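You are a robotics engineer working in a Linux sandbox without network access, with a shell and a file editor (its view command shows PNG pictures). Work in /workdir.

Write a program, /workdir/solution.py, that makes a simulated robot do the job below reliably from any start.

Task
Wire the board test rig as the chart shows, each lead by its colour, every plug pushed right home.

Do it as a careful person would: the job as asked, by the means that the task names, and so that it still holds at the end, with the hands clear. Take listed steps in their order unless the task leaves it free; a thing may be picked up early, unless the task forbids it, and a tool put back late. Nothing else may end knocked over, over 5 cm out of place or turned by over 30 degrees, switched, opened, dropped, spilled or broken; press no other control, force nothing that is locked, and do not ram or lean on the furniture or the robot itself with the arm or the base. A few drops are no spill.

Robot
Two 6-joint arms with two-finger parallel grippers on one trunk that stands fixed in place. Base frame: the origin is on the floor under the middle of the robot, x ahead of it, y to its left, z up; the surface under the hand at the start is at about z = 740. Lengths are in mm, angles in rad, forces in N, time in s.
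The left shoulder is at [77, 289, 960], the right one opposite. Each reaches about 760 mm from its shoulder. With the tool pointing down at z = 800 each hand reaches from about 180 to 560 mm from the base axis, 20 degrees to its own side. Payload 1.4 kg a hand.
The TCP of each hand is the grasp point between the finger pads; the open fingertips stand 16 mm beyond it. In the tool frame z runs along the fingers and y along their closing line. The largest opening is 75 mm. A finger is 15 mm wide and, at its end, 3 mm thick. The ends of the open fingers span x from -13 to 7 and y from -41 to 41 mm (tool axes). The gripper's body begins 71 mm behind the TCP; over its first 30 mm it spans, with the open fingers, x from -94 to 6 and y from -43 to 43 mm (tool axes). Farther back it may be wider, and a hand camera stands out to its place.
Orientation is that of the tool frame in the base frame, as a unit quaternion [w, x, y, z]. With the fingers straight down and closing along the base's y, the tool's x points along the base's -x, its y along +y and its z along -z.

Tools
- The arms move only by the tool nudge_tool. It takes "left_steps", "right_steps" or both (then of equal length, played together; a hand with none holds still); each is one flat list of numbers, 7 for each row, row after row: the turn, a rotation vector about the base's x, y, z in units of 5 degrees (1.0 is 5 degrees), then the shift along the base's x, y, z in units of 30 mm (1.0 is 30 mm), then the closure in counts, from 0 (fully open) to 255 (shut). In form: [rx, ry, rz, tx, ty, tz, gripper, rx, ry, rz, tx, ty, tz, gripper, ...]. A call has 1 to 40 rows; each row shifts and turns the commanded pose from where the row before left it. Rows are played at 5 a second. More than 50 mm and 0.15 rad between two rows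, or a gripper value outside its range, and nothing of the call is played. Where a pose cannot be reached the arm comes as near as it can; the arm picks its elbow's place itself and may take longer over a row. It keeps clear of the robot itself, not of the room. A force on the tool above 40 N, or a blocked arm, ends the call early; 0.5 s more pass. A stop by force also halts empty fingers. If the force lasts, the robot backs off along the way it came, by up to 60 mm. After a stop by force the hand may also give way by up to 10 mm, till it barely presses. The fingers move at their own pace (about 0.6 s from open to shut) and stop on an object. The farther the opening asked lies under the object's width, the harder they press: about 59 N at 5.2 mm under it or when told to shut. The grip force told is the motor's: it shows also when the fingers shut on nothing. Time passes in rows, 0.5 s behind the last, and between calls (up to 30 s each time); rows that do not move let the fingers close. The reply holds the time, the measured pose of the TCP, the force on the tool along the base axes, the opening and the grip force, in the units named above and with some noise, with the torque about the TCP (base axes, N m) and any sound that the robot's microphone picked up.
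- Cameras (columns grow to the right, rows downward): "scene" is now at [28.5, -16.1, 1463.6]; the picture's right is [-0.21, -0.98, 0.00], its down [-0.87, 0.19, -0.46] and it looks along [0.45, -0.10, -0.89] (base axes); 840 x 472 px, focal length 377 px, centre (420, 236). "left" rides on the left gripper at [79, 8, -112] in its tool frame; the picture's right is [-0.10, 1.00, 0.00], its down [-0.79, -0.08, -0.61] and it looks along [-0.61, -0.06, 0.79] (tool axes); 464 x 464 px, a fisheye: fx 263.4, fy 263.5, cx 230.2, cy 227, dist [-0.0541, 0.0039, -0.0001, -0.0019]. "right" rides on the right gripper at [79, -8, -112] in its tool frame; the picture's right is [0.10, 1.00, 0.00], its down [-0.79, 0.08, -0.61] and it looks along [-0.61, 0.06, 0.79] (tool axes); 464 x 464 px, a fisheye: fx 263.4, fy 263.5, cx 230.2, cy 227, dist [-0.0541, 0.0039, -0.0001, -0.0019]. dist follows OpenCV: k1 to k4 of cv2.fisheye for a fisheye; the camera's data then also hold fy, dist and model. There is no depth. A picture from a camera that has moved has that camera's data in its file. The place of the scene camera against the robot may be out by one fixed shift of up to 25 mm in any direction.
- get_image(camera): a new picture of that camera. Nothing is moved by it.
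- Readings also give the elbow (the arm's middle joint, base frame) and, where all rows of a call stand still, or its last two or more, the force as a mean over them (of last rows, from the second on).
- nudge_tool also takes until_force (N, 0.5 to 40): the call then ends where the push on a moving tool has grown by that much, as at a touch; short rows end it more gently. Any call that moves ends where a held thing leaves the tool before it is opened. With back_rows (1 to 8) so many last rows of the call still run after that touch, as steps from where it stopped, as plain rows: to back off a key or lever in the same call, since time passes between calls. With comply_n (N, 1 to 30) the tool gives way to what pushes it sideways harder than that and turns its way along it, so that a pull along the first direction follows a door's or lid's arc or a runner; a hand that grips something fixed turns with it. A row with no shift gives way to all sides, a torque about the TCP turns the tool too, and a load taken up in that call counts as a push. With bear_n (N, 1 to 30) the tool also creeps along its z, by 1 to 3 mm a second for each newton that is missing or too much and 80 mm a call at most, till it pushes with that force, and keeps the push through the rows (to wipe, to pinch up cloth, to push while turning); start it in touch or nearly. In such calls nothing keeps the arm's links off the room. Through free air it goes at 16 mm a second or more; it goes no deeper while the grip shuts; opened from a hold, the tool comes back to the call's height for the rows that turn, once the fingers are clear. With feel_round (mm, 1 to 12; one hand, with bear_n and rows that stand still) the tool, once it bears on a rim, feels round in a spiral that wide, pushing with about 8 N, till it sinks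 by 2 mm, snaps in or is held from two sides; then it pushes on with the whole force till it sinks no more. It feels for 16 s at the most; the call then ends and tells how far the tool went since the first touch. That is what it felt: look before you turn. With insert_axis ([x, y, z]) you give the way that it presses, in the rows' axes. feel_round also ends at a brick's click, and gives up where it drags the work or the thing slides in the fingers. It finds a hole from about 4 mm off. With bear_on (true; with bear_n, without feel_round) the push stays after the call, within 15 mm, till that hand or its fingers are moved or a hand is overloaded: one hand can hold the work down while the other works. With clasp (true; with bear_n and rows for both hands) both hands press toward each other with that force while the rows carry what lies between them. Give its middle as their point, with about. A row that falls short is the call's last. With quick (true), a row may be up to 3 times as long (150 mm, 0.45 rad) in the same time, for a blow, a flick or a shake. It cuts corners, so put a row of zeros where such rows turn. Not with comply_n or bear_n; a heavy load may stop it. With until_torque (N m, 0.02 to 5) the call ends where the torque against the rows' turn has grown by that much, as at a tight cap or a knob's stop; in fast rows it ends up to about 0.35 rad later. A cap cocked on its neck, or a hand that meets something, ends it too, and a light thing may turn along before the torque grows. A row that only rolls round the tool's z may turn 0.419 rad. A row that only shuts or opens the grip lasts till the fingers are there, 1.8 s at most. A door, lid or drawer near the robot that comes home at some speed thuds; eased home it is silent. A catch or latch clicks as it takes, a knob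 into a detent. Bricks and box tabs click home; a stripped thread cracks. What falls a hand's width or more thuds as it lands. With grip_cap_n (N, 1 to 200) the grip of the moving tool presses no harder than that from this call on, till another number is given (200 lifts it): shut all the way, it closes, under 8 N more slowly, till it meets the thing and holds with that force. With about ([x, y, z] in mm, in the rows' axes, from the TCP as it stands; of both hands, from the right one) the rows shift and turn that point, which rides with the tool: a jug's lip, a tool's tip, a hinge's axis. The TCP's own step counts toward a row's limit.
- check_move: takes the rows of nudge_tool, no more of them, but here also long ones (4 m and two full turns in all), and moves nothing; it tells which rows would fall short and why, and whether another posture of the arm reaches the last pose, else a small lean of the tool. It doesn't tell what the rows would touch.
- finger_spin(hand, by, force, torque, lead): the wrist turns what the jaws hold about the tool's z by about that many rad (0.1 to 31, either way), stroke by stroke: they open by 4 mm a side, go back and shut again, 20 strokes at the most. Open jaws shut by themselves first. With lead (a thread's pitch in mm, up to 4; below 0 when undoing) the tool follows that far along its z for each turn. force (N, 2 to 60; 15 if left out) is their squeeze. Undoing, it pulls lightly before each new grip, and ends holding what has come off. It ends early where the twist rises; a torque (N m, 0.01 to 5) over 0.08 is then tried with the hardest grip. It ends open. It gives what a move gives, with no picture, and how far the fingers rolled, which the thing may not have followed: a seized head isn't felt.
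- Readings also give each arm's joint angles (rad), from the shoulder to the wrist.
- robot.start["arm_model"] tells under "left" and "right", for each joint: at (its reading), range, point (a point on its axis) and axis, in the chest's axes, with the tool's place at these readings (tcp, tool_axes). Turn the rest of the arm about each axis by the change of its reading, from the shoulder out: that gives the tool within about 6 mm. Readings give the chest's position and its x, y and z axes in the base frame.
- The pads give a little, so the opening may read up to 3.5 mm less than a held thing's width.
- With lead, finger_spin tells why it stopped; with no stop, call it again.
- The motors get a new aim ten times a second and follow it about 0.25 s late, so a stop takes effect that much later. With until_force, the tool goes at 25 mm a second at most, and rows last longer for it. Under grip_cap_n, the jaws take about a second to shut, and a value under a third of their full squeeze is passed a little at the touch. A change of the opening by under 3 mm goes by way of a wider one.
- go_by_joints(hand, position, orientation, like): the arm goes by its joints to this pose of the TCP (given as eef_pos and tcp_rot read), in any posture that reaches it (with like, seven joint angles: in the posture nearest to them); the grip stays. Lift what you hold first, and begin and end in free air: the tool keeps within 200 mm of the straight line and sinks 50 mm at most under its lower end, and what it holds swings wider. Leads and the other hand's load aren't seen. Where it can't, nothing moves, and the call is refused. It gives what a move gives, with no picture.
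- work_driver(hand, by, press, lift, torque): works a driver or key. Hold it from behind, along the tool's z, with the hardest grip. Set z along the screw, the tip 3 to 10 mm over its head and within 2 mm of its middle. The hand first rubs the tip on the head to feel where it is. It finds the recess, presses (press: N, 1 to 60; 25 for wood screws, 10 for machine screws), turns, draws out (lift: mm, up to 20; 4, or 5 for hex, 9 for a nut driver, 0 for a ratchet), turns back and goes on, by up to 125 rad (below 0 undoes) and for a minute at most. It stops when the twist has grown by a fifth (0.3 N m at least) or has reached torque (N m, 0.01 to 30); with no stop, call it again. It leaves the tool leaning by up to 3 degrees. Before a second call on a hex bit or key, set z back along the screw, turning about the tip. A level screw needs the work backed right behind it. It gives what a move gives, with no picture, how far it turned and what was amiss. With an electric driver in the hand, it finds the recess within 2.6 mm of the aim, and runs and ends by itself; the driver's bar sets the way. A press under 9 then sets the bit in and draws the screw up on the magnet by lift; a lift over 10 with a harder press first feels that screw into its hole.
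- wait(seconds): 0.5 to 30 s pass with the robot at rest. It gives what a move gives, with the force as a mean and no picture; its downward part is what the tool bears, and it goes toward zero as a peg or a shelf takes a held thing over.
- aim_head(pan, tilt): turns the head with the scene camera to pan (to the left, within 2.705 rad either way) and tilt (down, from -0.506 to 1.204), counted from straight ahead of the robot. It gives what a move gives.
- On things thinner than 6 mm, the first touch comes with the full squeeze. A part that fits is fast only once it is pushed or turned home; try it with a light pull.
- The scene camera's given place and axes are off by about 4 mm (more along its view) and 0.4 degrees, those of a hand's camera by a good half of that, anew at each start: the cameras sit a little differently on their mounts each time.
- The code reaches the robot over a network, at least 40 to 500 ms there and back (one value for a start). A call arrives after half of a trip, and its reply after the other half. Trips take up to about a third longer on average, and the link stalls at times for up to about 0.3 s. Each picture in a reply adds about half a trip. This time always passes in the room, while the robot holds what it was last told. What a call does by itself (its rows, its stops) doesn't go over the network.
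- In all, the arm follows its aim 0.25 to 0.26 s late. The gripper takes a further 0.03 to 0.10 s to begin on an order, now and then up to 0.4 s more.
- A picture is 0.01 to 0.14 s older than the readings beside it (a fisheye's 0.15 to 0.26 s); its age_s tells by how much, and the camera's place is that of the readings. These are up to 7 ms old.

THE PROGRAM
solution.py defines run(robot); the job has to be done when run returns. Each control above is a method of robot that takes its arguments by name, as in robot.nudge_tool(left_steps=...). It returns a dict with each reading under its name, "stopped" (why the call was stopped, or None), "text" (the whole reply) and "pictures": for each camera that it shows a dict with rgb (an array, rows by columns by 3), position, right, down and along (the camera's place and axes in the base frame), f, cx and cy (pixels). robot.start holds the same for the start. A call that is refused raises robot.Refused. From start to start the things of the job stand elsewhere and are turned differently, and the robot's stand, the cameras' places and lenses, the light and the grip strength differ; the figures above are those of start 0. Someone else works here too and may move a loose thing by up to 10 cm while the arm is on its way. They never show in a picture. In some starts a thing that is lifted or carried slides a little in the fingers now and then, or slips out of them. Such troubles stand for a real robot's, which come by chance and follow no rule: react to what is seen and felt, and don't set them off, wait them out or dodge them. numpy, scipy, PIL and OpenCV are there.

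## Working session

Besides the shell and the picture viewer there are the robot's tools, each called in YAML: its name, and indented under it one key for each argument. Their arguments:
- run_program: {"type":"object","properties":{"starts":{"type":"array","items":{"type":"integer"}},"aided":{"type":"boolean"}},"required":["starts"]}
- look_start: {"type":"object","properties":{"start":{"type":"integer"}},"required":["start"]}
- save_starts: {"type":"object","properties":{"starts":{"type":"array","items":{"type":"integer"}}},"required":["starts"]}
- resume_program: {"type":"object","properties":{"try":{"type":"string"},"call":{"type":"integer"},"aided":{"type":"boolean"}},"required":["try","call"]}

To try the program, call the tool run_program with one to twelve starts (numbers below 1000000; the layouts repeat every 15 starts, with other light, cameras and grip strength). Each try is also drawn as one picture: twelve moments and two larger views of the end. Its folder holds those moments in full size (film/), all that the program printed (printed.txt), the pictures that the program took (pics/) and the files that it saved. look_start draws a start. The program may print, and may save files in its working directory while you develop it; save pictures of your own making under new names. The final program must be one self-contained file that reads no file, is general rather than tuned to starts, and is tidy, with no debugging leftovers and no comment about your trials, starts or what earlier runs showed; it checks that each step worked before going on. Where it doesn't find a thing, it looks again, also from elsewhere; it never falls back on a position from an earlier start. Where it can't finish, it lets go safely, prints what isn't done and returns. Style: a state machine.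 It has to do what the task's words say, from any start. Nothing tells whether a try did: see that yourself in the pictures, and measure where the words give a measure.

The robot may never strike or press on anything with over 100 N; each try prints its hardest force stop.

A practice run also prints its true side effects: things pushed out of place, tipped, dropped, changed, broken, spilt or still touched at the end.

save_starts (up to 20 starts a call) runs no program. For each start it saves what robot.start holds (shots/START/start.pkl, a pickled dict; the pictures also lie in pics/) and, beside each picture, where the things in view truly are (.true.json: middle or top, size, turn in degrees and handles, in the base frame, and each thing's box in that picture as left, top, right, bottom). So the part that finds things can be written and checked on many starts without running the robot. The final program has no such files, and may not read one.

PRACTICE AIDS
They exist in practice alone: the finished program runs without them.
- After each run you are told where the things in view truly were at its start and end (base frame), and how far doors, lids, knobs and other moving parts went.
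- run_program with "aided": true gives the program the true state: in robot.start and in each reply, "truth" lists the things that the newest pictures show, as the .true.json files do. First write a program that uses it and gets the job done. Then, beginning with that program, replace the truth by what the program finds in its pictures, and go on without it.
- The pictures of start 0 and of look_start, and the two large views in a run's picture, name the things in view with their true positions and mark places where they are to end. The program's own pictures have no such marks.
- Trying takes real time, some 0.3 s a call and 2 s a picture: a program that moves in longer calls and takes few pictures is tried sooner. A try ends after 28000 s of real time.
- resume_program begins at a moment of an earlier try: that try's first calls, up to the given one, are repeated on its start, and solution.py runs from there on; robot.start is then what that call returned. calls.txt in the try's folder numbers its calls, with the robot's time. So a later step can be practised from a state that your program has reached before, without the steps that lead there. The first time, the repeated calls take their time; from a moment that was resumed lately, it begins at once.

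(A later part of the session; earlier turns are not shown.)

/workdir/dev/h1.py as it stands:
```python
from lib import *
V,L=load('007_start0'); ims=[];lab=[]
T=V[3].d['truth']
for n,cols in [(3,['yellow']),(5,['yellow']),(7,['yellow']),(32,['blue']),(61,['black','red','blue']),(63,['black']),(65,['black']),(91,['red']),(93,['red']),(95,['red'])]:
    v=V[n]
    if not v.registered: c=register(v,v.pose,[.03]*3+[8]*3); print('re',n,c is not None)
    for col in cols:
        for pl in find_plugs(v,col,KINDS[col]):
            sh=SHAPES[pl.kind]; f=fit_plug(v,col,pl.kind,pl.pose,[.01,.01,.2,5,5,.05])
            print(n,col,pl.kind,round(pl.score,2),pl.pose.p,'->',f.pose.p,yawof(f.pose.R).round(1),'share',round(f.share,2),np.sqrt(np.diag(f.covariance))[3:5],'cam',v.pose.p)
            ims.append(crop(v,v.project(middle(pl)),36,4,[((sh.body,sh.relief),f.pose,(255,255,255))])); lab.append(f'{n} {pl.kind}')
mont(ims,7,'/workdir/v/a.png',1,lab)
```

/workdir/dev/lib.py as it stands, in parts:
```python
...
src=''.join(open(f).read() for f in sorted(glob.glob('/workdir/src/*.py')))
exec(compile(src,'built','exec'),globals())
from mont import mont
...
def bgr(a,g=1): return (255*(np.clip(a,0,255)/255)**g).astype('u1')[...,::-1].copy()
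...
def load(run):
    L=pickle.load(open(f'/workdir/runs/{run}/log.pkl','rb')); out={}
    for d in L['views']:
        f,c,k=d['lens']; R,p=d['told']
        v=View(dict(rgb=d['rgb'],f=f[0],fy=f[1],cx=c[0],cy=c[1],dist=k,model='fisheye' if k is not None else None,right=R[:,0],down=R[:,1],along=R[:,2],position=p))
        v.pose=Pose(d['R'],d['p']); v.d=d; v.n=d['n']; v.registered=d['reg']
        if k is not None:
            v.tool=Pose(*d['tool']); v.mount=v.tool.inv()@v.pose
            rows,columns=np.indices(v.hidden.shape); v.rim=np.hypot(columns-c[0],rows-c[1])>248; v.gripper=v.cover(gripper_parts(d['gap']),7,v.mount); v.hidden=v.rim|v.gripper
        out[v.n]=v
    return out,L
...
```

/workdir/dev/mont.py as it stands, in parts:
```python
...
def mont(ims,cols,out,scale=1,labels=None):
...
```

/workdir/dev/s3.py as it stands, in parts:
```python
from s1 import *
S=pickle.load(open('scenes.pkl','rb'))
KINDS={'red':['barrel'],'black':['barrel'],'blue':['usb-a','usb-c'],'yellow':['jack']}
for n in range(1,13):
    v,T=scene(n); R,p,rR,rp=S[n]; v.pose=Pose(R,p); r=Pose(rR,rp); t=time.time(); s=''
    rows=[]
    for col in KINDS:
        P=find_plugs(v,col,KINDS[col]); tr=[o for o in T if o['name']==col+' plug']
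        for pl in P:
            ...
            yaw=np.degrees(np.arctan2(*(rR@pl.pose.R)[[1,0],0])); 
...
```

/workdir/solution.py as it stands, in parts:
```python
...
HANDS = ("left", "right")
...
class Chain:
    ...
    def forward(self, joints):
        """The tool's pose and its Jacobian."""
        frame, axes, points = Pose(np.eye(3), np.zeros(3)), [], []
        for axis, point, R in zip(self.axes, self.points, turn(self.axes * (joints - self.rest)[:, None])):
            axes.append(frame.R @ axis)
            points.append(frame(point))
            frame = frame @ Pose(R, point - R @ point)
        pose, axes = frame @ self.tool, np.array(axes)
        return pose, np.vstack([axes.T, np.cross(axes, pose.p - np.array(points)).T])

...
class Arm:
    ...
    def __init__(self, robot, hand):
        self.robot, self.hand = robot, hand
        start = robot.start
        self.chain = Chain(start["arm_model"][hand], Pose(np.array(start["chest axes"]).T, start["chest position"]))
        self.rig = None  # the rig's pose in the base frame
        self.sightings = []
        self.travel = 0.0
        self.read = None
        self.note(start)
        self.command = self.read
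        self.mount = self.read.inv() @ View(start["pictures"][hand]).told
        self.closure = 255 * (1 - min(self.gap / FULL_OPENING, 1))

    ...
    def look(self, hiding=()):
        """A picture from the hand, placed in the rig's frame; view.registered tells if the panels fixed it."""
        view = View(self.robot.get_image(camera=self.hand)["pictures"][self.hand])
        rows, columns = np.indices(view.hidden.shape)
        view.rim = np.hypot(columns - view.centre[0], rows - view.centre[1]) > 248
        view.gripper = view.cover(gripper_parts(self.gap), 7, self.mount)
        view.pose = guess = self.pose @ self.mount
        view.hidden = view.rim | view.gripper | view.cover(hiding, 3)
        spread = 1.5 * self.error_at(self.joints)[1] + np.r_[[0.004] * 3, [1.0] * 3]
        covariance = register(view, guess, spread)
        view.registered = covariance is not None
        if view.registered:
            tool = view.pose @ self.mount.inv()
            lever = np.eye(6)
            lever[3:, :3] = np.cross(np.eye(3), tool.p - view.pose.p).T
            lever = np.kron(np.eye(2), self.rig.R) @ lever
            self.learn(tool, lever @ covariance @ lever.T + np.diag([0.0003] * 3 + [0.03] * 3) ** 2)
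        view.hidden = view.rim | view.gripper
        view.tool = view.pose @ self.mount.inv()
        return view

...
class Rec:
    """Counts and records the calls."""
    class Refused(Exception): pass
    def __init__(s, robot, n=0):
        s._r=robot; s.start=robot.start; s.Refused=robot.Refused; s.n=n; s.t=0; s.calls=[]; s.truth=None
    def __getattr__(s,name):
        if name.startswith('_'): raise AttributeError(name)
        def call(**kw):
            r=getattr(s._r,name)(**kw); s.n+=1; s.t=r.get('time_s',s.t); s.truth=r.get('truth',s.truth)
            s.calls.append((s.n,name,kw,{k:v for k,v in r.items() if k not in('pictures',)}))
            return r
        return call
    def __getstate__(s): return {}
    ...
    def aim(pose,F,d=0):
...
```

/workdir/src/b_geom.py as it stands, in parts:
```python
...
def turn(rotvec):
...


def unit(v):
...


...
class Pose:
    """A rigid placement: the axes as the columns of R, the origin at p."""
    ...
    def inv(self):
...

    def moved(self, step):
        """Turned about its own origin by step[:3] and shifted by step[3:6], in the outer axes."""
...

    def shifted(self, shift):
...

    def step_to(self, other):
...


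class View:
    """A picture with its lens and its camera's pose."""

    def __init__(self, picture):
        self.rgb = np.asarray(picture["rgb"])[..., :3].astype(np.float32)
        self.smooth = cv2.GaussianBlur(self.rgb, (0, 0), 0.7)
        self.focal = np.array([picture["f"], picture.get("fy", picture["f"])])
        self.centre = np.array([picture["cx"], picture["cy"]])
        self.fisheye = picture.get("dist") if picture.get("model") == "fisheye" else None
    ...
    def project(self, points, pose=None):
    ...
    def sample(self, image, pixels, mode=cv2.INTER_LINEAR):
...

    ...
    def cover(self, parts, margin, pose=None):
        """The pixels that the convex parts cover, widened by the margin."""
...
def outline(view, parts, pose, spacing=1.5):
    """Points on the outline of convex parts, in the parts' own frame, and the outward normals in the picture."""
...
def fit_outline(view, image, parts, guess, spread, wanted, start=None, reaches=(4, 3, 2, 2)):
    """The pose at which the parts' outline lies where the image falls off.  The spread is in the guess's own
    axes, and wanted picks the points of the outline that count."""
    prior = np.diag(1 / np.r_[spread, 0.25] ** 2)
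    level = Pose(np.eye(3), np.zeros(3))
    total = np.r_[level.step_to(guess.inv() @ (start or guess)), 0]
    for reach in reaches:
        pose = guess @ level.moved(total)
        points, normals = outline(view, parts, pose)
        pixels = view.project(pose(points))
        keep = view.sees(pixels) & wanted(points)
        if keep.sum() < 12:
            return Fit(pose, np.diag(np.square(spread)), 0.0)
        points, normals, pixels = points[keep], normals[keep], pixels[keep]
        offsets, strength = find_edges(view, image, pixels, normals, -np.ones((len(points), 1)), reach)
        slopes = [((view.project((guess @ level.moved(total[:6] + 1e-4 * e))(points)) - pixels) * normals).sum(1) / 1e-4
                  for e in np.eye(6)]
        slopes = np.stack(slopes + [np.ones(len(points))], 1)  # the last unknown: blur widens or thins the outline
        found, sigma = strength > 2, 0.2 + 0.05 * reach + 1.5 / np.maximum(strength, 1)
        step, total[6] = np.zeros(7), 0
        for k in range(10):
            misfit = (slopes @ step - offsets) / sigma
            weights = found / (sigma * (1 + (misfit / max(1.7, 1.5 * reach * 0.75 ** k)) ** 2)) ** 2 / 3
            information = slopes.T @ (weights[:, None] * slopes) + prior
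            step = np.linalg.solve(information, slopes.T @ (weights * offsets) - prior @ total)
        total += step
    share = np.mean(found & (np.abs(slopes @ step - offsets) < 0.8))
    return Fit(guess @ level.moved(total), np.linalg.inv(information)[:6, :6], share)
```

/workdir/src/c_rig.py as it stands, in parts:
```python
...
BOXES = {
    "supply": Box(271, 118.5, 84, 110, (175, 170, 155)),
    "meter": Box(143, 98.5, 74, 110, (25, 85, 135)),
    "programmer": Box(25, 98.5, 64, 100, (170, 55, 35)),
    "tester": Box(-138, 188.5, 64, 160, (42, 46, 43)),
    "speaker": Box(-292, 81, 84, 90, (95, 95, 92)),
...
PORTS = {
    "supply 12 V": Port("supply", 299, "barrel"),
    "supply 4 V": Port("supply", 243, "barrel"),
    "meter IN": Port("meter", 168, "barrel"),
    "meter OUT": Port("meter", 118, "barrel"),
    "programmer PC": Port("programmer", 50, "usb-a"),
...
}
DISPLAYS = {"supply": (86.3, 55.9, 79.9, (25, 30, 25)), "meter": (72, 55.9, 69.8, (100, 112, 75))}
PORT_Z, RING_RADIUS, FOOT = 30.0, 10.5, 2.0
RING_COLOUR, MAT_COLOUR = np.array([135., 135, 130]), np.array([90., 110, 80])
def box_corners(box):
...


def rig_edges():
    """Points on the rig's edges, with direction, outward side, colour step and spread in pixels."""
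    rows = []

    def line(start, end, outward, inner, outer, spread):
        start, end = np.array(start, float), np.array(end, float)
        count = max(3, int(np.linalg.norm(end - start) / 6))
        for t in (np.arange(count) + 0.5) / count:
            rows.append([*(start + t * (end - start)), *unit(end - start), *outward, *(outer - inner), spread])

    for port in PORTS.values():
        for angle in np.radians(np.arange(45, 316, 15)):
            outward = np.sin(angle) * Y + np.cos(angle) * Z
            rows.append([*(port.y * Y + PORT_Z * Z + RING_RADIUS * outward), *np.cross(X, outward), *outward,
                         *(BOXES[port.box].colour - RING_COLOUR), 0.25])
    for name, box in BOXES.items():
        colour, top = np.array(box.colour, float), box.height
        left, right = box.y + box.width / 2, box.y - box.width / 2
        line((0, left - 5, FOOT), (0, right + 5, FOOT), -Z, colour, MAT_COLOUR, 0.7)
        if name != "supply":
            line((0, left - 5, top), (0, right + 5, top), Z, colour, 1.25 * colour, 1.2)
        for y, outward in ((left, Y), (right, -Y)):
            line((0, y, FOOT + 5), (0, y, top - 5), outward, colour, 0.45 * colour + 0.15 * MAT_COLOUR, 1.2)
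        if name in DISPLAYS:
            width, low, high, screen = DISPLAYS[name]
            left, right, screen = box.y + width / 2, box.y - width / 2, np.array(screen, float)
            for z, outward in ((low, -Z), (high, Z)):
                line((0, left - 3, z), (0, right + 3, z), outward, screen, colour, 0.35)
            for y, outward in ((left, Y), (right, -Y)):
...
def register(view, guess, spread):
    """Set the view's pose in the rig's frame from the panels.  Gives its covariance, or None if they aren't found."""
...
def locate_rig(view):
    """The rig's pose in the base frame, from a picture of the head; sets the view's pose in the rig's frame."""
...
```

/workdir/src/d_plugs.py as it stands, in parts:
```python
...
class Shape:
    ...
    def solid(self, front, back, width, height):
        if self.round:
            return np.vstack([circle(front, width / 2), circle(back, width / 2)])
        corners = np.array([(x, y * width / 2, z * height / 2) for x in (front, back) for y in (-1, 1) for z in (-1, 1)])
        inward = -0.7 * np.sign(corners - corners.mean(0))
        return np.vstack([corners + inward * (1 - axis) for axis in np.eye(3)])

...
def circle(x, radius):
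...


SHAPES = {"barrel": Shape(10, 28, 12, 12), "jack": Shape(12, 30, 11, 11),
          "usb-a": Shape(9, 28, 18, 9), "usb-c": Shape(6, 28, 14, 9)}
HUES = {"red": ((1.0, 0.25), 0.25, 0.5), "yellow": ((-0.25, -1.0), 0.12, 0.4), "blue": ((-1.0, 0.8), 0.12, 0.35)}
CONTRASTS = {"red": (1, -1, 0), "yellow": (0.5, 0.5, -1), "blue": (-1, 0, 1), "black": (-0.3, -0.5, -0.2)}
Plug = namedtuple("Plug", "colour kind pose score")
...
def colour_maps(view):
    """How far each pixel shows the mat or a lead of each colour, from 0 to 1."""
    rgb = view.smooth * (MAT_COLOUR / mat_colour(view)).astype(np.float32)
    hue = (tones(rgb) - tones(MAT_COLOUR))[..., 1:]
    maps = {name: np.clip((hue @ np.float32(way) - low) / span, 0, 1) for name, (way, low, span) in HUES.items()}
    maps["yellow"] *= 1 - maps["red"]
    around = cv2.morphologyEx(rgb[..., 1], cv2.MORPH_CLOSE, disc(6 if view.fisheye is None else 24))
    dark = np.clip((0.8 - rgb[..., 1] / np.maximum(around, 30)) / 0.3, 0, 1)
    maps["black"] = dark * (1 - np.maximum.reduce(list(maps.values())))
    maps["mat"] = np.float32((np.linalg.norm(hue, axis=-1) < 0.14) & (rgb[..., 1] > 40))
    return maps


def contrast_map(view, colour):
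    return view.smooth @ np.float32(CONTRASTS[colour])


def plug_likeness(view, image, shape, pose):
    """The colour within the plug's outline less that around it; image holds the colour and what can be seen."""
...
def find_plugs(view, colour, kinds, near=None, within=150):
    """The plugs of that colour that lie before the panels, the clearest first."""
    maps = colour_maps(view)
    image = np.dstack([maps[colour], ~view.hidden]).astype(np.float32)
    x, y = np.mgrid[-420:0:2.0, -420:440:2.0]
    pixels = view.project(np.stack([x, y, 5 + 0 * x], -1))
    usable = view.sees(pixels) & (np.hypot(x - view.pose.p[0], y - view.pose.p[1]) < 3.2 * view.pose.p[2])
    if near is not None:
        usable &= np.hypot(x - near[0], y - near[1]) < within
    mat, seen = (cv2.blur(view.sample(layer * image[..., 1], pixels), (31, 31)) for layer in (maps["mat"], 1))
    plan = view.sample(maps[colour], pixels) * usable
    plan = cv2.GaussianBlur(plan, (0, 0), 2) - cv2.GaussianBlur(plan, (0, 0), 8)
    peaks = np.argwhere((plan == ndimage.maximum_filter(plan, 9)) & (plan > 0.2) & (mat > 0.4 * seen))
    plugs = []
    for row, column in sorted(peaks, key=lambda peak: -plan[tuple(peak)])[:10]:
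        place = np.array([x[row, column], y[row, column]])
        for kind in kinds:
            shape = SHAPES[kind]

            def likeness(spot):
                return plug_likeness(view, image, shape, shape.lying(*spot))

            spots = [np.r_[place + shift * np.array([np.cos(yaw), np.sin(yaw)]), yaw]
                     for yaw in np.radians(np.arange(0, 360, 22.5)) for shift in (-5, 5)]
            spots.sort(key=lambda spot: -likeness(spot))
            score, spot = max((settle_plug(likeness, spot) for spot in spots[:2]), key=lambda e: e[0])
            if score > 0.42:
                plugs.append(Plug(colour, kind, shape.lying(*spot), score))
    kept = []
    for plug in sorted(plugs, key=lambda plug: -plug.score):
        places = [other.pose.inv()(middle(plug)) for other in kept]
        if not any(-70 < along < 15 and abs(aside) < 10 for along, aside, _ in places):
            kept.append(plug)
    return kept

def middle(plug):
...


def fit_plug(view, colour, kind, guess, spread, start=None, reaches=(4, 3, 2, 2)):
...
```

```bash
cd /workdir && python3 - <<'E'
s=open('src/c_rig.py').read()
s=s.replace('''DISPLAYS = {''','''HOLES = {"barrel": (6.3, 6.3), "jack": (4.3, 4.3), "usb-a": (12.8, 5.3), "usb-c": (9.2, 3.4)}
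DISPLAYS = {''')
s=s.replace('''                         *(BOXES[port.box].colour - RING_COLOUR), 0.25])
''','''                         *(BOXES[port.box].colour - RING_COLOUR), 0.25])
        width, height = HOLES[port.kind]
        for angle in np.radians(np.arange(0, 360, 45 if width == height else 90)):
            outward = np.sin(angle) * Y + np.cos(angle) * Z
            rows.append([*(port.y * Y + PORT_Z * Z + outward * [0, width / 2, height / 2]), *np.cross(X, outward),
                         *outward, *RING_COLOUR, 0.3])
''')
s=s.replace('''def rig_edges():''','''def port_pose(name, depth=0.0, roll=0.0):
    return Pose(turn(roll * X), [depth, PORTS[name].y, PORT_Z])


def rig_edges():''')
open('src/c_rig.py','w').write(s)

s=open('src/d_plugs.py').read()
s=s.replace('''    image = np.dstack([maps[colour], ~view.hidden]).astype(np.float32)
''','''    free = ~view.hidden & ~view.cover([box_corners(box) for box in BOXES.values()], 1)
    image = np.dstack([maps[colour], free]).astype(np.float32)
''')
s=s.replace("plan = view.sample(maps[colour], pixels) * usable","plan = view.sample(maps[colour] * free, pixels) * usable")
s=s.replace('''    maps["black"] = dark * (1 - np.maximum.reduce(list(maps.values())))''','''    grey = np.clip((cv2.GaussianBlur(hue.mean(-1), (0, 0), 1) - 0.03) / 0.07, 0, 1)
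    maps["black"] = dark * grey * (1 - np.maximum.reduce(list(maps.values())))''')
s=s.replace("if score > 0.42:","if score > (0.42 if view.fisheye is None else 0.55):")
s=s.replace('''def contrast_map(view, colour):
    return view.smooth @ np.float32(CONTRASTS[colour])''','''def contrast_map(view, colour):
    """An image that falls off at the outline of a plug of that colour."""
    if colour == "black":
        return np.log(view.smooth + 10) @ np.float32(CONTRASTS[colour]) * 80
    return view.smooth @ np.float32(CONTRASTS[colour])''').replace('"black": (-0.3, -0.5, -0.2)','"black": (0.3, -1.4, 0.1)')
s=s.replace('''        return np.vstack([circle(front, width / 2), circle(back, width / 2)])''','''        return np.vstack([circle(front, width / 2 - 1), circle(front - 1, width / 2),
                              circle(back + 1, width / 2), circle(back, width / 2 - 1)])''')
open('src/d_plugs.py','w').write(s)
E
cat > src/e_arm.py <<'E'


# ---------------------------------------------------------------- the arms

REAL_JOINTS = [0, 1, 3, 4, 5, 6]
TOOL_DOWN = np.diag([-1.0, 1.0, -1.0])
FULL_OPENING = 75.0
STIFFNESS = np.array([80e3, 80e3, 80e3, 10e3, 10e3, 10e3])  # of the joints, N mm/rad
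PLAY = np.array([0.003, 0.007, -0.007, 0.005, 0.005, 0.006])  # how far friction lets each joint trail its aim
DYING_SHAKE = (3, -2.7, 2.4, -2.1, 1.8, -1.5, 1.2, -0.9, 0.6, 0)  # leaves each joint in the middle of its play
Sighting = namedtuple("Sighting", "joints jacobian travel error covariance")


def heading(yaw, pitch=0.0, roll=0.0):
    """Axes whose x points along the yaw, raised by the pitch and rolled about itself."""
    return Rotation.from_euler("ZYX", [yaw, -pitch, roll]).as_matrix()


def yaw_of(pose):
    return np.arctan2(pose.R[1, 0], pose.R[0, 0])


def fingertips(gap):
    """The last 25 mm of both fingers, in the tool's frame."""
    finger = np.array([(-4.4, 0, 16), (6.5, 0, 16), (-4.4, 2.6, 16), (6.5, 2.6, 16),
                       (-25.7, 0, -9), (6.5, 0, -9), (-25.7, 2.6, -9), (6.5, 6.6, -9)]) + gap / 2 * Y
    return [finger, finger * [1, -1, 1]]


def gripper_parts(gap):
    """Convex parts, in the tool's frame, that hide what the gripper hides from its camera."""
    finger = np.array([(6.5, 0, -8), (6.5, 7, -8), (-26, 0, -8), (-70, 0, -55),
                       (10, 22, -55), (10, 22, -64), (10, 0, -64), (-40, 22, -70)]) + gap / 2 * Y
    body = [(10, y, z) for y in (-37, 0, 37) for z in (-61, -90)]
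    wrist = [(10, y, z) for y in (-20, 20) for z in (-80, -135)]
    return [*fingertips(gap), finger, finger * [1, -1, 1], np.array(body), np.array(wrist)]


def gripper_skin(gap):
    """Points on the fingers, the gripper's body and its camera that may touch something."""
    back = np.linspace(0, 70, 24)
    front = np.stack([-4.4 - 0.94 * back, gap / 2 + 2.6 + 0.15 * back, 16 - back], 1)
    rear = np.stack([6.5 + 0 * back, gap / 2 + 2.6 + 0.27 * back, 16 - back], 1)
    body = [(x, max(43, gap / 2 + 22), z) for x in range(-94, 7, 10) for z in (-66, -100)]
    camera = [(x, 30, z) for x in (40, 70, 100) for z in (-98, -135)]
    half = np.vstack([front, rear, front * [1, 0, 1] + gap / 2 * Y, rear * [1, 0, 1] + gap / 2 * Y, body, camera])
    return np.vstack([half, half * [1, -1, 1]])


class Chain:
    """An arm's kinematics in the base frame; twists are turn first, then shift."""

    def __init__(self, model, chest):
        self.rest = np.array(model["at"])[REAL_JOINTS]
        self.limits = np.array(model["range"])[REAL_JOINTS]
        self.axes = unit(np.array(model["axis"])[REAL_JOINTS]) @ chest.R.T
        self.points = chest(np.array(model["point"])[REAL_JOINTS])
        self.tool = chest @ Pose(Rotation.from_matrix(np.array(model["tool_axes"]).T).as_matrix(), model["tcp"])

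    def forward(self, joints):
        """The tool's pose and its Jacobian."""
        frame, axes, points = Pose(np.eye(3), np.zeros(3)), [], []
        for axis, point, R in zip(self.axes, self.points, turn(self.axes * (joints - self.rest)[:, None])):
            axes.append(frame.R @ axis)
            points.append(frame(point))
            frame = frame @ Pose(R, point - R @ point)
        pose, axes = frame @ self.tool, np.array(axes)
        return pose, np.vstack([axes.T, np.cross(axes, pose.p - np.array(points)).T])

    def inverse(self, pose, joints):
        """The joints that come nearest to the pose, and by how many mm they miss it."""
        scale = np.array([150, 150, 150, 1, 1, 1])
        for _ in range(30):
            at, jacobian = self.forward(joints)
            miss, jacobian = at.step_to(pose) * scale, jacobian * scale[:, None]
            if np.abs(miss).max() < 0.002:
                break
            step = np.linalg.solve(jacobian.T @ jacobian + 50 * np.eye(6), jacobian.T @ miss)
            joints = np.clip(joints + step * min(1, 0.4 / np.abs(step).max()), *self.limits.T)
        return joints, np.linalg.norm(miss)

    def posture(self, pose):
        """The joints, elbow up, that put the tool at this pose with room to spare; None if there are none."""
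        x, y, _ = pose.p - self.points[0]
        joints, miss = self.inverse(pose, np.array([-np.arctan2(y, x), 0.6, 1.8, 0.3, 1.57, 0]))
        room = np.minimum(joints - self.limits[:, 0], self.limits[:, 1] - joints)
        return joints if miss < 1 and room.min() > 0.1 and joints[2] > 0.5 else None


class Arm:
    """One arm: moves it, and learns from its camera how its true pose differs from its readings."""

    def __init__(self, robot, hand):
        self.robot, self.hand = robot, hand
        start = robot.start
        self.chain = Chain(start["arm_model"][hand], Pose(np.array(start["chest axes"]).T, start["chest position"]))
        self.rig = None  # the rig's pose in the base frame
        self.sightings = []
        self.travel = 0.0
        self.read = None
        self.note(start)
        self.command = self.aim = self.read  # the aim is the command without shake and push
        self.mount = self.read.inv() @ View(start["pictures"][hand]).told
        self.calibrated = False
        self.set_gap(self.gap)

    def note(self, reply):
        w, x, y, z = reply[self.hand + "_tcp_rot"]
        read = Pose(Rotation.from_quat([x, y, z, w]).as_matrix(), reply[self.hand + "_eef_pos"])
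        self.travel += np.linalg.norm(read.p - (self.read or read).p)
        self.read = read
        self.joints = self.chain.inverse(read, np.array(reply[self.hand + "_joint angles"])[REAL_JOINTS])[0]
        self.gap = reply[self.hand + "_finger_gap"]

    @staticmethod
    def kinship(a, b):
        """Covariance between the pose errors at two sightings: joint offsets, a shift, sag, and backlash."""
        offsets = np.radians([0.4, 1, 1, 2.5, 2.5, 2.5]) ** 2
        near = np.exp(-0.5 * np.sum((a.joints - b.joints) ** 2) / 0.5 ** 2)
        recent = np.exp(-abs(a.travel - b.travel) / 25)
        turn_part = 0.008 ** 2 + near * 0.008 ** 2 + recent * 0.004 ** 2
        shift_part = 10 ** 2 + near * 2 ** 2 + recent * 1.2 ** 2
        return (a.jacobian * offsets) @ b.jacobian.T + np.diag([turn_part] * 3 + [shift_part] * 3)

    def error_at(self, joints, ahead=0.0):
        """The expected step from the read to the true tool pose at these joints, and its spread."""
        here = Sighting(joints, self.chain.forward(joints)[1], self.travel + ahead, None, None)
        own = self.kinship(here, here)
        if not self.sightings:
            return np.zeros(6), np.sqrt(np.diag(own))
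        cross = np.hstack([self.kinship(here, s) for s in self.sightings])
        gain = cross @ self.inverse_kinship
        return gain @ np.concatenate([s.error for s in self.sightings]), np.sqrt(np.diag(own - gain @ cross.T))

    def learn(self, true, covariance):
        sighting = Sighting(self.joints, self.chain.forward(self.joints)[1], self.travel,
                            self.read.step_to(self.rig @ true), covariance)
        kept = [s for s in self.sightings if np.abs(s.joints - self.joints).max() > 0.05]
        self.sightings = kept[-24:] + [sighting]
        table = np.block([[self.kinship(a, b) + (a is b) * a.covariance for b in self.sightings]
                          for a in self.sightings])
        self.inverse_kinship = np.linalg.inv(table)

    @property
    def pose(self):
        """The tool's true pose in the rig's frame, as well as it is known."""
        return self.rig.inv() @ self.read.moved(self.error_at(self.joints)[0])

    def reading_for(self, pose):
        """What the arm would read with its tool truly at this pose of the rig's frame."""
        wanted = self.rig @ pose
        joints = self.chain.inverse(wanted, self.joints)[0]
        ahead = np.linalg.norm(self.pose.p - pose.p)
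        joints = self.chain.inverse(wanted.moved(-self.error_at(joints, ahead)[0]), joints)[0]
        return wanted.moved(-self.error_at(joints, ahead)[0])

    def reaches(self, pose):
        return self.chain.posture(self.rig @ pose) is not None

    def picture(self):
        view = View(self.robot.get_image(camera=self.hand)["pictures"][self.hand])
        rows, columns = np.indices(view.hidden.shape)
        view.hidden = view.rim = np.hypot(columns - view.centre[0], rows - view.centre[1]) > 248
        return view

    def calibrate(self):
        """Find the camera's place on the gripper from the open fingertips against the mat."""
        view = self.picture()
        view.pose = self.mount
        fit = fit_outline(view, view.smooth @ np.float32([0.3, -1, 0.3]), fingertips(self.gap), ORIGIN,
                          [0.002] * 3 + [3.0] * 3, lambda points: points[:, 2] > 0, reaches=(13, 9, 5, 3, 2, 2))
        dbg("calibrate", self.hand, fit.pose.p, fit.share, view=view, draw=(fingertips(self.gap), fit.pose))
        if fit.share > 0.72:
            self.mount, self.calibrated, self.sightings = fit.pose.inv() @ self.mount, True, []
        return self.calibrated

    def look(self, hiding=()):
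        """A picture from the hand, placed in the rig's frame; view.registered tells if the panels fixed it."""
        view = self.picture()
        view.gripper = view.cover(gripper_parts(self.gap), 3 if self.calibrated else 10, self.mount)
        view.pose = guess = self.pose @ self.mount
        view.hidden = view.rim | view.gripper | view.cover(hiding, 4)
        spread = 1.5 * self.error_at(self.joints)[1] + np.r_[[0.004] * 3, [1.0] * 3]
        covariance = register(view, guess, spread)
        view.registered = covariance is not None
        if view.registered:
            tool = view.pose @ self.mount.inv()
            lever = np.eye(6)
            lever[3:, :3] = np.cross(np.eye(3), tool.p - view.pose.p).T
            lever = np.kron(np.eye(2), self.rig.R) @ lever
            self.learn(tool, lever @ covariance @ lever.T + np.diag([0.0003] * 3 + [0.03] * 3) ** 2)
        view.hidden = view.rim | view.gripper
        view.pose = self.pose @ self.mount
        return view

    def play(self, goals, stride=45.0):
        """Command these poses in turn, in rows of at most that stride.  Gives the reason if it was stopped."""
        rows, before = [], self.command
        for goal in goals:
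            step = before.step_to(goal)
            count = int(max(np.linalg.norm(step[3:]) / stride, np.linalg.norm(step[:3]) / 0.13)) + 1
            rows += [[*np.degrees(step[:3]) / 5 / count, *step[3:] / 30 / count, self.closure]] * count
            before = goal
        for first in range(0, len(rows), 40):
            steps = [float(value) for row in rows[first:first + 40] for value in row]
            reply = self.robot.nudge_tool(**{self.hand + "_steps": steps})
            self.note(reply)
            if reply["stopped"]:
                dbg("STOPPED", self.hand, reply["stopped"][:110])
                self.command = self.aim = self.read
                return reply["stopped"]
        self.command = before
        return None

    def move(self, aims, stride=30.0, settle=False):
        """Move through aims given as readings, and at the last one shake out the friction if asked."""
        self.aim = aims[-1]
        shakes = [self.loaded(self.aim, shake=shake) for shake in DYING_SHAKE] if settle else []
        return self.play([*aims, *shakes], stride)

    def go(self, *poses, stride=30.0, settle=False):
        """Move the tool through true poses of the rig's frame."""
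        return self.move([self.reading_for(pose) for pose in poses], stride, settle)

    def aim_for(self, pose, gain=1.0):
        """The present aim, changed by as much as the tool is off this true pose."""
        return self.aim.moved(gain * (self.rig @ self.pose).step_to(self.rig @ pose))

    def creep(self, pose, gain=1.0):
        """A short, exact move to a true pose."""
        return self.move([self.aim_for(pose, gain)], stride=12.0, settle=True)

    def loaded(self, aim, force=0.0, at=np.zeros(3), shake=0.0):
        """The command under which the soft joints stay at the aim while that point of the tool presses into the
        panels with that force."""
        joints = self.chain.inverse(aim, self.joints)[0]
        pose, jacobian = self.chain.forward(joints)
        push = force * self.rig.R[:, 0]
        torques = jacobian.T @ np.r_[np.cross(pose.R @ at, push), push]
        return self.chain.forward(joints + torques / STIFFNESS + shake * PLAY)[0]

    def press(self, at, steps, shake=1.8):
        """Advance the aim and press; each step gives the advance so far and the force."""
        start, way = self.aim, self.rig.R[:, 0]
        self.aim = start.shifted(steps[-1][0] * way)
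        shakes = shake * (-1) ** np.arange(len(steps)) * (np.arange(len(steps)) < len(steps) - 1)
        return self.play([self.loaded(start.shifted(advance * way), force, at, shake)
                          for (advance, force), shake in zip(steps, shakes)])

    def set_gap(self, gap):
        self.closure = float(np.clip(255 * (1 - gap / FULL_OPENING), 0, 255))

    def grip(self, gap):
        self.set_gap(gap)
        self.play([self.command])
E
python3 - <<'E'
s=open('/workdir/src/b_geom.py').read()
s=s.replace('''class View:''','''ORIGIN = Pose(np.eye(3), np.zeros(3))


class View:''').replace("    level = Pose(np.eye(3), np.zeros(3))\n","").replace("level.step_to","ORIGIN.step_to").replace("level.moved","ORIGIN.moved")
open('/workdir/src/b_geom.py','w').write(s)
s=open('/workdir/src/e_arm.py').read()
s=s.replace("frame, axes, points = Pose(np.eye(3), np.zeros(3)), [], []","frame, axes, points = ORIGIN, [], []")
open('/workdir/src/e_arm.py','w').write(s)
E
cat > src/f_job.py <<'E'


# ---------------------------------------------------------------- grasps

WIRING = {
    "red": ("supply 4 V", "meter IN"),
    "yellow": ("tester AUDIO", "speaker IN"),
    "blue": ("programmer PHONE", "tester DATA"),
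    "black": ("meter OUT", "tester POWER"),
}
PITCH = np.radians(36)  # leans the gripper back, so that the fingers clear the panels
GRIP_BACK = 23.0  # from the front of a plug's body back to the TCP
SIDE_ROOM = 8.0  # between each open finger and the plug
PARKS = {"left": Pose(TOOL_DOWN, [200, 400, 1000]), "right": Pose(TOOL_DOWN, [200, -400, 1000])}
Grasp = namedtuple("Grasp", "pitch twist roll")
Plan = namedtuple("Plan", "plug port arm grasp direct")


def grasp_pose(plug, grasp):
    """The tool's pose for this grasp, with the fingertips just above the plug's underside, and the opening."""
    shape = SHAPES[plug.kind]
    gap = shape.width / np.cos(grasp.twist) + 2 * SIDE_ROOM + 14 * abs(np.tan(grasp.twist))
    axes = heading(yaw_of(plug.pose) + grasp.twist, 0, grasp.roll)
    pads = plug.pose((8 - GRIP_BACK) * X)
    tool = Pose(axes @ heading(0, grasp.pitch) @ TOOL_DOWN, pads + axes @ [-8, 0, 12])
    lowest = tool(np.vstack(fingertips(gap)))[:, 2].min()
    return tool.shifted((pads[2] - shape.height / 2 + 0.8 - lowest) * Z), gap


def usual_hold(kind, grasp):
    """Where a plug lies in the tool's frame once the fingers have lined it up."""
    plug = Plug(None, kind, ORIGIN, 1.0)
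    return grasp_pose(plug, Grasp(grasp.pitch, 0, 0))[0].inv()


def clear_of(tool, gap, taken):
    """Whether the gripper can come down to this pose without touching the boxes or the plugs in these ports."""
    x, y, z = tool(gripper_skin(gap)).T
    for box in BOXES.values():
        if ((x > -2.5) & (x < box.depth + 3) & (abs(y - box.y) < box.width / 2 + 3) & (z < box.height + 3)).any():
            return False
    for port in (PORTS[name] for name in taken):
        if ((x > -45) & (abs(y - port.y) < SHAPES[port.kind].width / 2 + 2) & (z < PORT_Z + 8)).any():
            return False
    return True


def port_roll(arm, port, hold):
    """The least roll about the plug's axis with which the arm can put it in; None if it can't."""
    for degrees in (0, -15, 15, -30, 30, -45, 45) if SHAPES[PORTS[port].kind].round else (0,):
        if arm.reaches(port_pose(port, 0, np.radians(degrees)) @ hold.inv()):
            return np.radians(degrees)
    return None


GRASPS = sorted((Grasp(*np.radians([pitch, twist, roll])) for pitch in (36, 43, 22, 5)
                 for twist in (0, -12, 12, -24, 24, -36, 36) for roll in (0, -12, 12)),
                key=lambda g: abs(g.pitch - PITCH) + abs(g.twist) + 2 * abs(g.roll))


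def plan_grasp(plug, port, arms, taken):
    """The plainest grasp from which a hand can put the plug into its port, else one to move it with."""
    for direct in (True, False):
        able = {}
        for grasp in GRASPS:
            tool, gap = grasp_pose(plug, grasp)
            if direct and grasp.pitch < PITCH or not clear_of(tool, gap, taken):
                continue
            for arm in arms:
                if direct and (arm, grasp.pitch) not in able:
                    able[arm, grasp.pitch] = port_roll(arm, port, usual_hold(plug.kind, grasp)) is not None
                if (not direct or able[arm, grasp.pitch]) and arm.reaches(tool) and arm.reaches(tool.shifted(40 * Z)):
                    return Plan(plug, port, arm, grasp, direct)
    return None


def plug_parts(kind, pose):
    shape = SHAPES[kind]
    return [pose(part) for part in (shape.body, shape.relief, shape.stub)]


def in_row(first, last, count):
    """Steps for Arm.press that lead evenly from one advance and force to another."""
    return list(np.linspace(first, last, count + 1)[1:])


# ---------------------------------------------------------------- the job

HOME = 0.9  # a plug's body this near to the panel is home
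TRIES = 7  # for each port
AIM_OFFSETS = ((0, 0), (0, 0), (0, 1.2), (0, -1.2), (1.2, 0), (-1.2, 0), (0, 2.4), (0, -2.4))


class Job:
    """The state machine.  Each state is a method that checks its own result and returns the next state."""

    def __init__(self, robot):
        self.robot = robot
        self.arms = [Arm(robot, hand) for hand in HANDS]
        self.rig = None
        self.wiring = dict(WIRING)
        self.taken = {}  # port: colour of the plug in it
        self.loose = set()  # taken ports whose plug isn't right home
        self.tries = dict.fromkeys(self.wiring, 0)
        self.colour = self.plan = self.hold = None

    def run(self):
        state = self.find_rig
        while state:
            dbg("state", state.__name__, job=self)
            state = state()

    # -- helpers

    @property
    def arm(self):
        return self.plan.arm

    @property
    def shape(self):
        return SHAPES[self.plan.plug.kind]

    @property
    def held(self):
        """The held plug's pose in the rig's frame."""
        return self.arm.pose @ self.hold

    def open_ports(self, colour):
        return [port for port in self.wiring[colour] if port not in self.taken]

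    def plugged_parts(self, but=None):
        return [part for port in self.taken if port != but for part in plug_parts(PORTS[port].kind, port_pose(port))]

    def look(self, arm=None):
        parts = self.plugged_parts()
        if self.hold:
            parts += plug_parts(self.plan.plug.kind, self.held)
        return (arm or self.arm).look(parts)

    def rise(self, arm):
        pose = arm.pose
        if pose.p[2] < 100:
            arm.go(pose.shifted([-8, 0, 120 - pose.p[2]]), stride=20)

    def park(self, but=None):
        for arm in self.arms:
            if arm is not but and np.linalg.norm(arm.read.p - PARKS[arm.hand].p) > 30:
                if self.rig:
                    self.rise(arm)
                arm.set_gap(FULL_OPENING)
                arm.move([PARKS[arm.hand]], stride=40)

    def head_view(self):
        view = View(self.robot.get_image(camera="scene")["pictures"]["scene"])
        return view, locate_rig(view)

    def view_from_above(self, arm, place, yaw=0.0):
        """Bring the open hand to where its camera overlooks this place on the bench."""
        self.park(but=arm)
        self.rise(arm)
        arm.set_gap(FULL_OPENING)
        for back, pitch, share in ((45, 22, 1), (45, 22, 0.5), (20, 30, 0), (70, 30, 0), (110, 36, 0), (0, 15, 0)):
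            axes = heading(share * np.clip(yaw, -0.6, 0.6), np.radians(pitch))
            pose = Pose(axes @ TOOL_DOWN, np.r_[place[:2] - back * unit(axes[:2, 0]), 120])
            if arm.reaches(pose):
                return not arm.go(pose, stride=40)
        return False

    def lying_plugs(self, view, near=None):
        view.hidden = view.hidden | view.cover(self.plugged_parts(), 2)
        ports = self.open_ports(self.colour)
        kinds = sorted({PORTS[port].kind for port in ports})
        plugs = find_plugs(view, self.colour, kinds, near, 180)[:len(ports)]
        dbg("plugs", [(p.kind, p.pose.p[:2].round(), round(np.degrees(yaw_of(p.pose))), round(p.score, 2)) for p in plugs], view=view, draw=[((SHAPES[p.kind].body,), p.pose) for p in plugs])
        return plugs

    def choose(self, plugs, arms=None):
        """Match the plugs with the open ports, left with left, and plan for the first that can be grasped."""
        ports = self.open_ports(self.colour)
        if len(plugs) == 2:
            way = plugs[0].pose.R[:, 1] + plugs[1].pose.R[:, 1]
            plugs = sorted(plugs, key=lambda plug: -middle(plug) @ way)
        kinds, wanted = [plug.kind for plug in plugs], [PORTS[port].kind for port in ports]
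        if kinds == wanted[::-1] != wanted or len(plugs) == 1 and kinds[0] != wanted[0]:
            ports = ports[::-1]
        plans = []
        for plug, port in zip(plugs, ports):
            side = (self.rig((middle(plug) + 2 * port_pose(port).p) / 3))[1]
            order = arms or (self.arms if side > 0 else self.arms[::-1])
            plans.append(plan_grasp(plug._replace(kind=PORTS[port].kind), port, order, self.taken))
            if plans[-1] and plans[-1].direct:
                return plans[-1]
        return next(filter(None, plans), None)

    def track(self, view, plug):
        """The plug's pose on the bench, fitted anew; None if it isn't there any more."""
        for found in find_plugs(view, plug.colour, [plug.kind], middle(plug), 22)[:1] + [plug]:
            fit = fit_plug(view, plug.colour, plug.kind, found.pose, [0.02, 0.02, 0.1, 3, 3, 0.2])
            dbg("track", fit.pose.p, np.degrees(yaw_of(fit.pose)), "share", fit.share, found.score, view=view, draw=((SHAPES[plug.kind].body, SHAPES[plug.kind].relief), fit.pose))
            if fit.share > 0.45:
                return plug._replace(pose=fit.pose)
        return None

    def holding(self):
        return -4.5 < self.arm.gap - self.shape.width < 0.5

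    def fit_hold(self, view, spread):
        """Fit the plug in the fingers, in the tool's frame."""
        arm, pose = self.arm, view.pose
        view.pose, view.hidden = arm.mount, view.rim
        if self.colour == "black":
            view.hidden = view.rim | view.cover(fingertips(arm.gap), 1)
        fit = fit_plug(view, self.colour, self.plan.plug.kind, self.hold, spread)
        dbg("hold", self.hold.step_to(fit.pose) * [57, 57, 57, 1, 1, 1], "share", fit.share, view=view, draw=((self.shape.body, self.shape.relief), fit.pose))
        view.pose = pose
        return fit

    def let_go(self):
        """Open the fingers a little and lift them off the plug."""
        arm = self.arm
        self.hold = None
        arm.grip(self.shape.width + 2 * SIDE_ROOM)
        arm.go(arm.pose.shifted([-3, 0, 20]), arm.pose.shifted([-10, 0, 50]), stride=10)

    def standing_out(self, view, port):
        """How far the plug's body stands off the panel; None if the port is empty."""
        colour, kind = self.taken[port], PORTS[port].kind
        shape = SHAPES[kind]
        view.hidden = view.rim | view.gripper | view.cover(self.plugged_parts(but=port), 1)
        fits = [fit_plug(view, colour, kind, port_pose(port, -out), [0.02, 0.02, 0.02, 4, 0.3, 0.15])
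                for out in np.arange(0, shape.pin, 3)]
        fit = max(fits, key=lambda fit: fit.share)
        dbg("seat", port, fit.pose.p - port_pose(port).p, "share", fit.share, view=view, draw=((shape.body, shape.relief), fit.pose))
        return -fit.pose.p[0] if fit.share > 0.45 else None

    # -- states

    def find_rig(self):
        self.park()
        pan, tilt = self.robot.start["head pan, tilt"]
        for aside, up in ((0, 0), (0.4, 0.1), (-0.4, 0.1), (0.9, 0.1), (-0.9, 0.1), (0, 0.3)):
            if aside or up:
                self.robot.aim_head(pan=pan + aside, tilt=tilt - up)
            self.rig = self.head_view()[1]
            if self.rig:
                for arm in self.arms:
                    arm.rig = self.rig
                return self.next_lead
        return self.finish

    def next_lead(self):
        for colour in self.wiring:
            if self.open_ports(colour) and self.tries[colour] < 2 * TRIES:
                self.colour = colour
                self.tries[colour] += 1
                return self.survey
        return self.finish

    def survey(self):
        """Find the lead from the head, with the arms out of the way."""
        self.park()
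        view, found = self.head_view()
        self.plan = self.choose(self.lying_plugs(view)) if found else None
        return self.calibrate if self.plan else self.scan

    def scan(self):
        """Look for the lead with the hands, along the whole bench."""
        y = PORTS[self.open_ports(self.colour)[0]].y
        for place in ((-60, y), (-170, y), (-90, y - 160), (-90, y + 160)):
            for arm in self.arms if self.rig([*place, 0])[1] > 0 else self.arms[::-1]:
                if self.view_from_above(arm, np.array(place, float)):
                    self.plan = self.choose(self.lying_plugs(self.look(arm)))
                    if self.plan:
                        return self.calibrate
                    break
        return self.next_lead

    def calibrate(self):
        arm, (x, y, _) = self.arm, middle(self.plan.plug)
        for place in ((-130, y), (-150, y - 30), (-110, y + 30), (-150, y + 50)):
            if not arm.calibrated and self.view_from_above(arm, np.array(place)):
                arm.calibrate()
        return self.sight

    def sight(self):
        """Find the plug again from the hand; it may have been moved meanwhile."""
        for _ in range(3):
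            arm, before = self.arm, self.plan.plug
            self.view_from_above(arm, middle(before), yaw_of(before.pose))
            view = self.look()
            plan = self.choose(self.lying_plugs(view, middle(before))) if view.registered else None
            if plan is None:
                return self.next_lead
            self.plan = plan
            if plan.arm is not arm:
                return self.calibrate
            if np.linalg.norm(middle(plan.plug) - middle(before)) < 70:
                return self.grasp
        return self.next_lead

    def grasp(self):
        arm, plug, grasp = self.arm, self.plan.plug, self.plan.grasp
        dbg("plan", arm.hand, self.plan.port, np.degrees(grasp), self.plan.direct)
        tool, gap = grasp_pose(plug, grasp)
        arm.set_gap(gap)
        arm.go(tool.shifted([-6, 0, 85]), tool.shifted(24 * Z), stride=20)
        for _ in range(3):
            plug = self.track(self.look(), plug)
            if plug is None:
                return self.next_lead
            tool = grasp_pose(plug, grasp)[0]
            arm.creep(tool.shifted(16 * Z))
            self.look()
            arm.creep(tool)
            plug = self.track(self.look(), plug)
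            if plug is None:
                return self.next_lead
            tool = grasp_pose(plug, grasp)[0]
            along, aside, up = (arm.pose.p - tool.p) @ heading(yaw_of(plug.pose))
            dbg("down", along, aside, up)
            if abs(along) < 2.5 and abs(aside) < 4 and up < 2.2:
                break
            arm.go(arm.pose.shifted(20 * Z), stride=10)
        lying = arm.pose.inv() @ plug.pose
        arm.grip(0)
        dbg("gap", arm.gap)
        if not self.holding():
            self.let_go()
            return self.next_lead
        along = unit(lying.R[:, 0] * [1, 0, 1])
        pads = lying((8 - GRIP_BACK) * X) * [1, 0, 1]
        self.hold = Pose(np.stack([along, Y, np.cross(along, Y)], 1), pads + (GRIP_BACK - 8) * along)
        self.hold = self.fit_hold(self.look(), [0.01, 0.01, 0.03, 1.5, 0.5, 0.3]).pose
        return self.carry

    def carry(self):
        arm, port = self.arm, self.plan.port
        self.roll = port_roll(arm, port, self.hold)
        start = self.held
        before = port_pose(port, -self.shape.pin - 14, self.roll)
        back = min(start.p[0], -self.shape.pin - 25)
        poses = [start.shifted(15 * Z), Pose(start.R, [back, start.p[1], 56]), before.shifted([-10, 0, 26]), before]
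        arm.go(*(pose @ self.hold.inv() for pose in poses), stride=14)
        if not self.holding():
            self.let_go()
            return self.next_lead
        return self.insert

    def insert(self):
        arm, port, pin = self.arm, self.plan.port, self.shape.pin
        self.hold = self.fit_hold(self.look(), [0.01, 0.02, 0.01, 0.5, 0.3, 0.5]).pose
        for aside, up in AIM_OFFSETS:
            goal = port_pose(port, -pin - 7, self.roll).shifted([0, aside, up])
            for gain in (1, 1, 0.7, 0.7):
                arm.creep(goal @ self.hold.inv(), gain)
                self.look()
                off = self.held(pin * X) - goal(pin * X)
                dbg("off", off)
                if np.abs(off[1:]).max() < 0.8 and abs(off[0]) < 2.5:
                    break
            arm.aim = arm.aim.shifted(self.rig.R @ (off * [0, -0.6, -0.6]))
            way = 7 - off[0] + 1.5
            arm.press(self.hold(pin * X), in_row((0, 0), (way, 0), 10) + in_row((way, 0), (way + 1.5, 3.5), 7))
            self.fit_hold(self.look(), [0.01, 0.02, 0.01, 0.5, 0.3, 0.5])
            tip = self.held(pin * X) - port_pose(port).p
            dbg("tip", tip)
            if tip[0] > 1.5:
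                return self.push
            arm.move([arm.aim, arm.aim.shifted(-10 * self.rig.R[:, 0])], stride=12)
        self.let_go()
        return self.next_lead

    def push(self):
        arm, port, tip = self.arm, self.plan.port, self.hold(self.shape.pin * X)
        before = 3.5
        for force in (6, 9, 12, 16):
            out = -self.held.p[0]
            arm.aim = Pose(arm.aim.R, arm.read(tip) - arm.aim.R @ tip)
            arm.press(tip, in_row((0, before), (max(out, 0) * 0.7, force), 6) + [(max(out, 0) * 0.7, force)] * 2)
            before = force
            self.fit_hold(self.look(), [0.01, 0.02, 0.01, 0.5, 0.3, 0.5])
            dbg("pushed", force, self.held.p - port_pose(port).p, ypr(self.held.R @ TOOL_DOWN))
        arm.move([arm.read], stride=20)
        self.taken[port] = self.colour
        self.let_go()
        self.standing_out(self.look(), port)
        return self.next_lead

    def finish(self):
        self.park()
        missing = [f"{colour} lead in {port}" for colour in self.wiring for port in self.open_ports(colour)]
        print("Not done: " + ", ".join(missing) if missing else "All leads are plugged in.")


def run(robot):
    Job(robot).run()
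E
cat > dev/harness.py <<'E'


# ================================================================ development harness
import pickle as _pk, os as _os, sys as _sys, traceback as _tb
np.set_printoptions(precision=2, suppress=True, linewidth=220)
class Rec:
    """Counts and records the calls."""
    def __init__(s, robot, n=0):
        s._r=robot; s.start=robot.start; s.Refused=robot.Refused; s.n=n; s.t=0; s.calls=[]; s.truth=None
    def __getattr__(s,name):
        if name.startswith('_'): raise AttributeError(name)
        def call(**kw):
            r=getattr(s._r,name)(**kw); s.n+=1; s.t=r.get('time_s',s.t); s.truth=r.get('truth',s.truth)
            s.calls.append((s.n,name,kw,{k:v for k,v in r.items() if k not in('pictures','text')}))
            ex=[l for l in r.get('text','').split('\n') if l and not l.startswith(('left','right','chest','head','time','stop','pic','truth'))]
            if ex and name!='get_image': dbg('TEXT',str(ex)[:200])
            return r
        return call
_VIEWS={}; _REC=None; _LOG=None; _SUM=[]
_vinit=View.__init__
def _vi(self,p):
    _vinit(self,p); self.n=_REC.n if _REC else 0
View.__init__=_vi
def _keep(v,**more):
    d=_VIEWS.setdefault(v.n,dict(n=v.n,rgb=v.rgb.astype('u1'),told=(v.told.R,v.told.p),lens=(v.focal,v.centre,v.fisheye),R=v.pose.R,p=v.pose.p,draw=[],tag='',truth=_REC.truth,reg=True))
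    d.update(more); return d
_look=Arm.look
def _logged_look(self,*a,**k):
    g=self.pose; v=_look(self,*a,**k); t=self.pose
    _keep(v,hand=self.hand,tool=(t.R,t.p),gap=self.gap,reg=v.registered,share=v.share,like=v.likeness,read=(self.read.R,self.read.p),cmd=(self.command.R,self.command.p),aim=(self.aim.R,self.aim.p),joints=self.joints,hiding=a[0] if a else [])
    if not v.registered: dbg('UNREGISTERED',v.share,v.likeness)
    elif np.abs(g.p-t.p).max()>4: dbg('jump',t.p-g.p)
    return v
Arm.look=_logged_look
def ypr(R):
    e=Rotation.from_matrix(R@TOOL_DOWN).as_euler('ZYX',degrees=True); return e*[1,-1,1]
def _enc(o):
    if isinstance(o,Rec): return ('__rec',)
    if isinstance(o,Arm): return ('__arm',o.hand)
    if isinstance(o,View): return None
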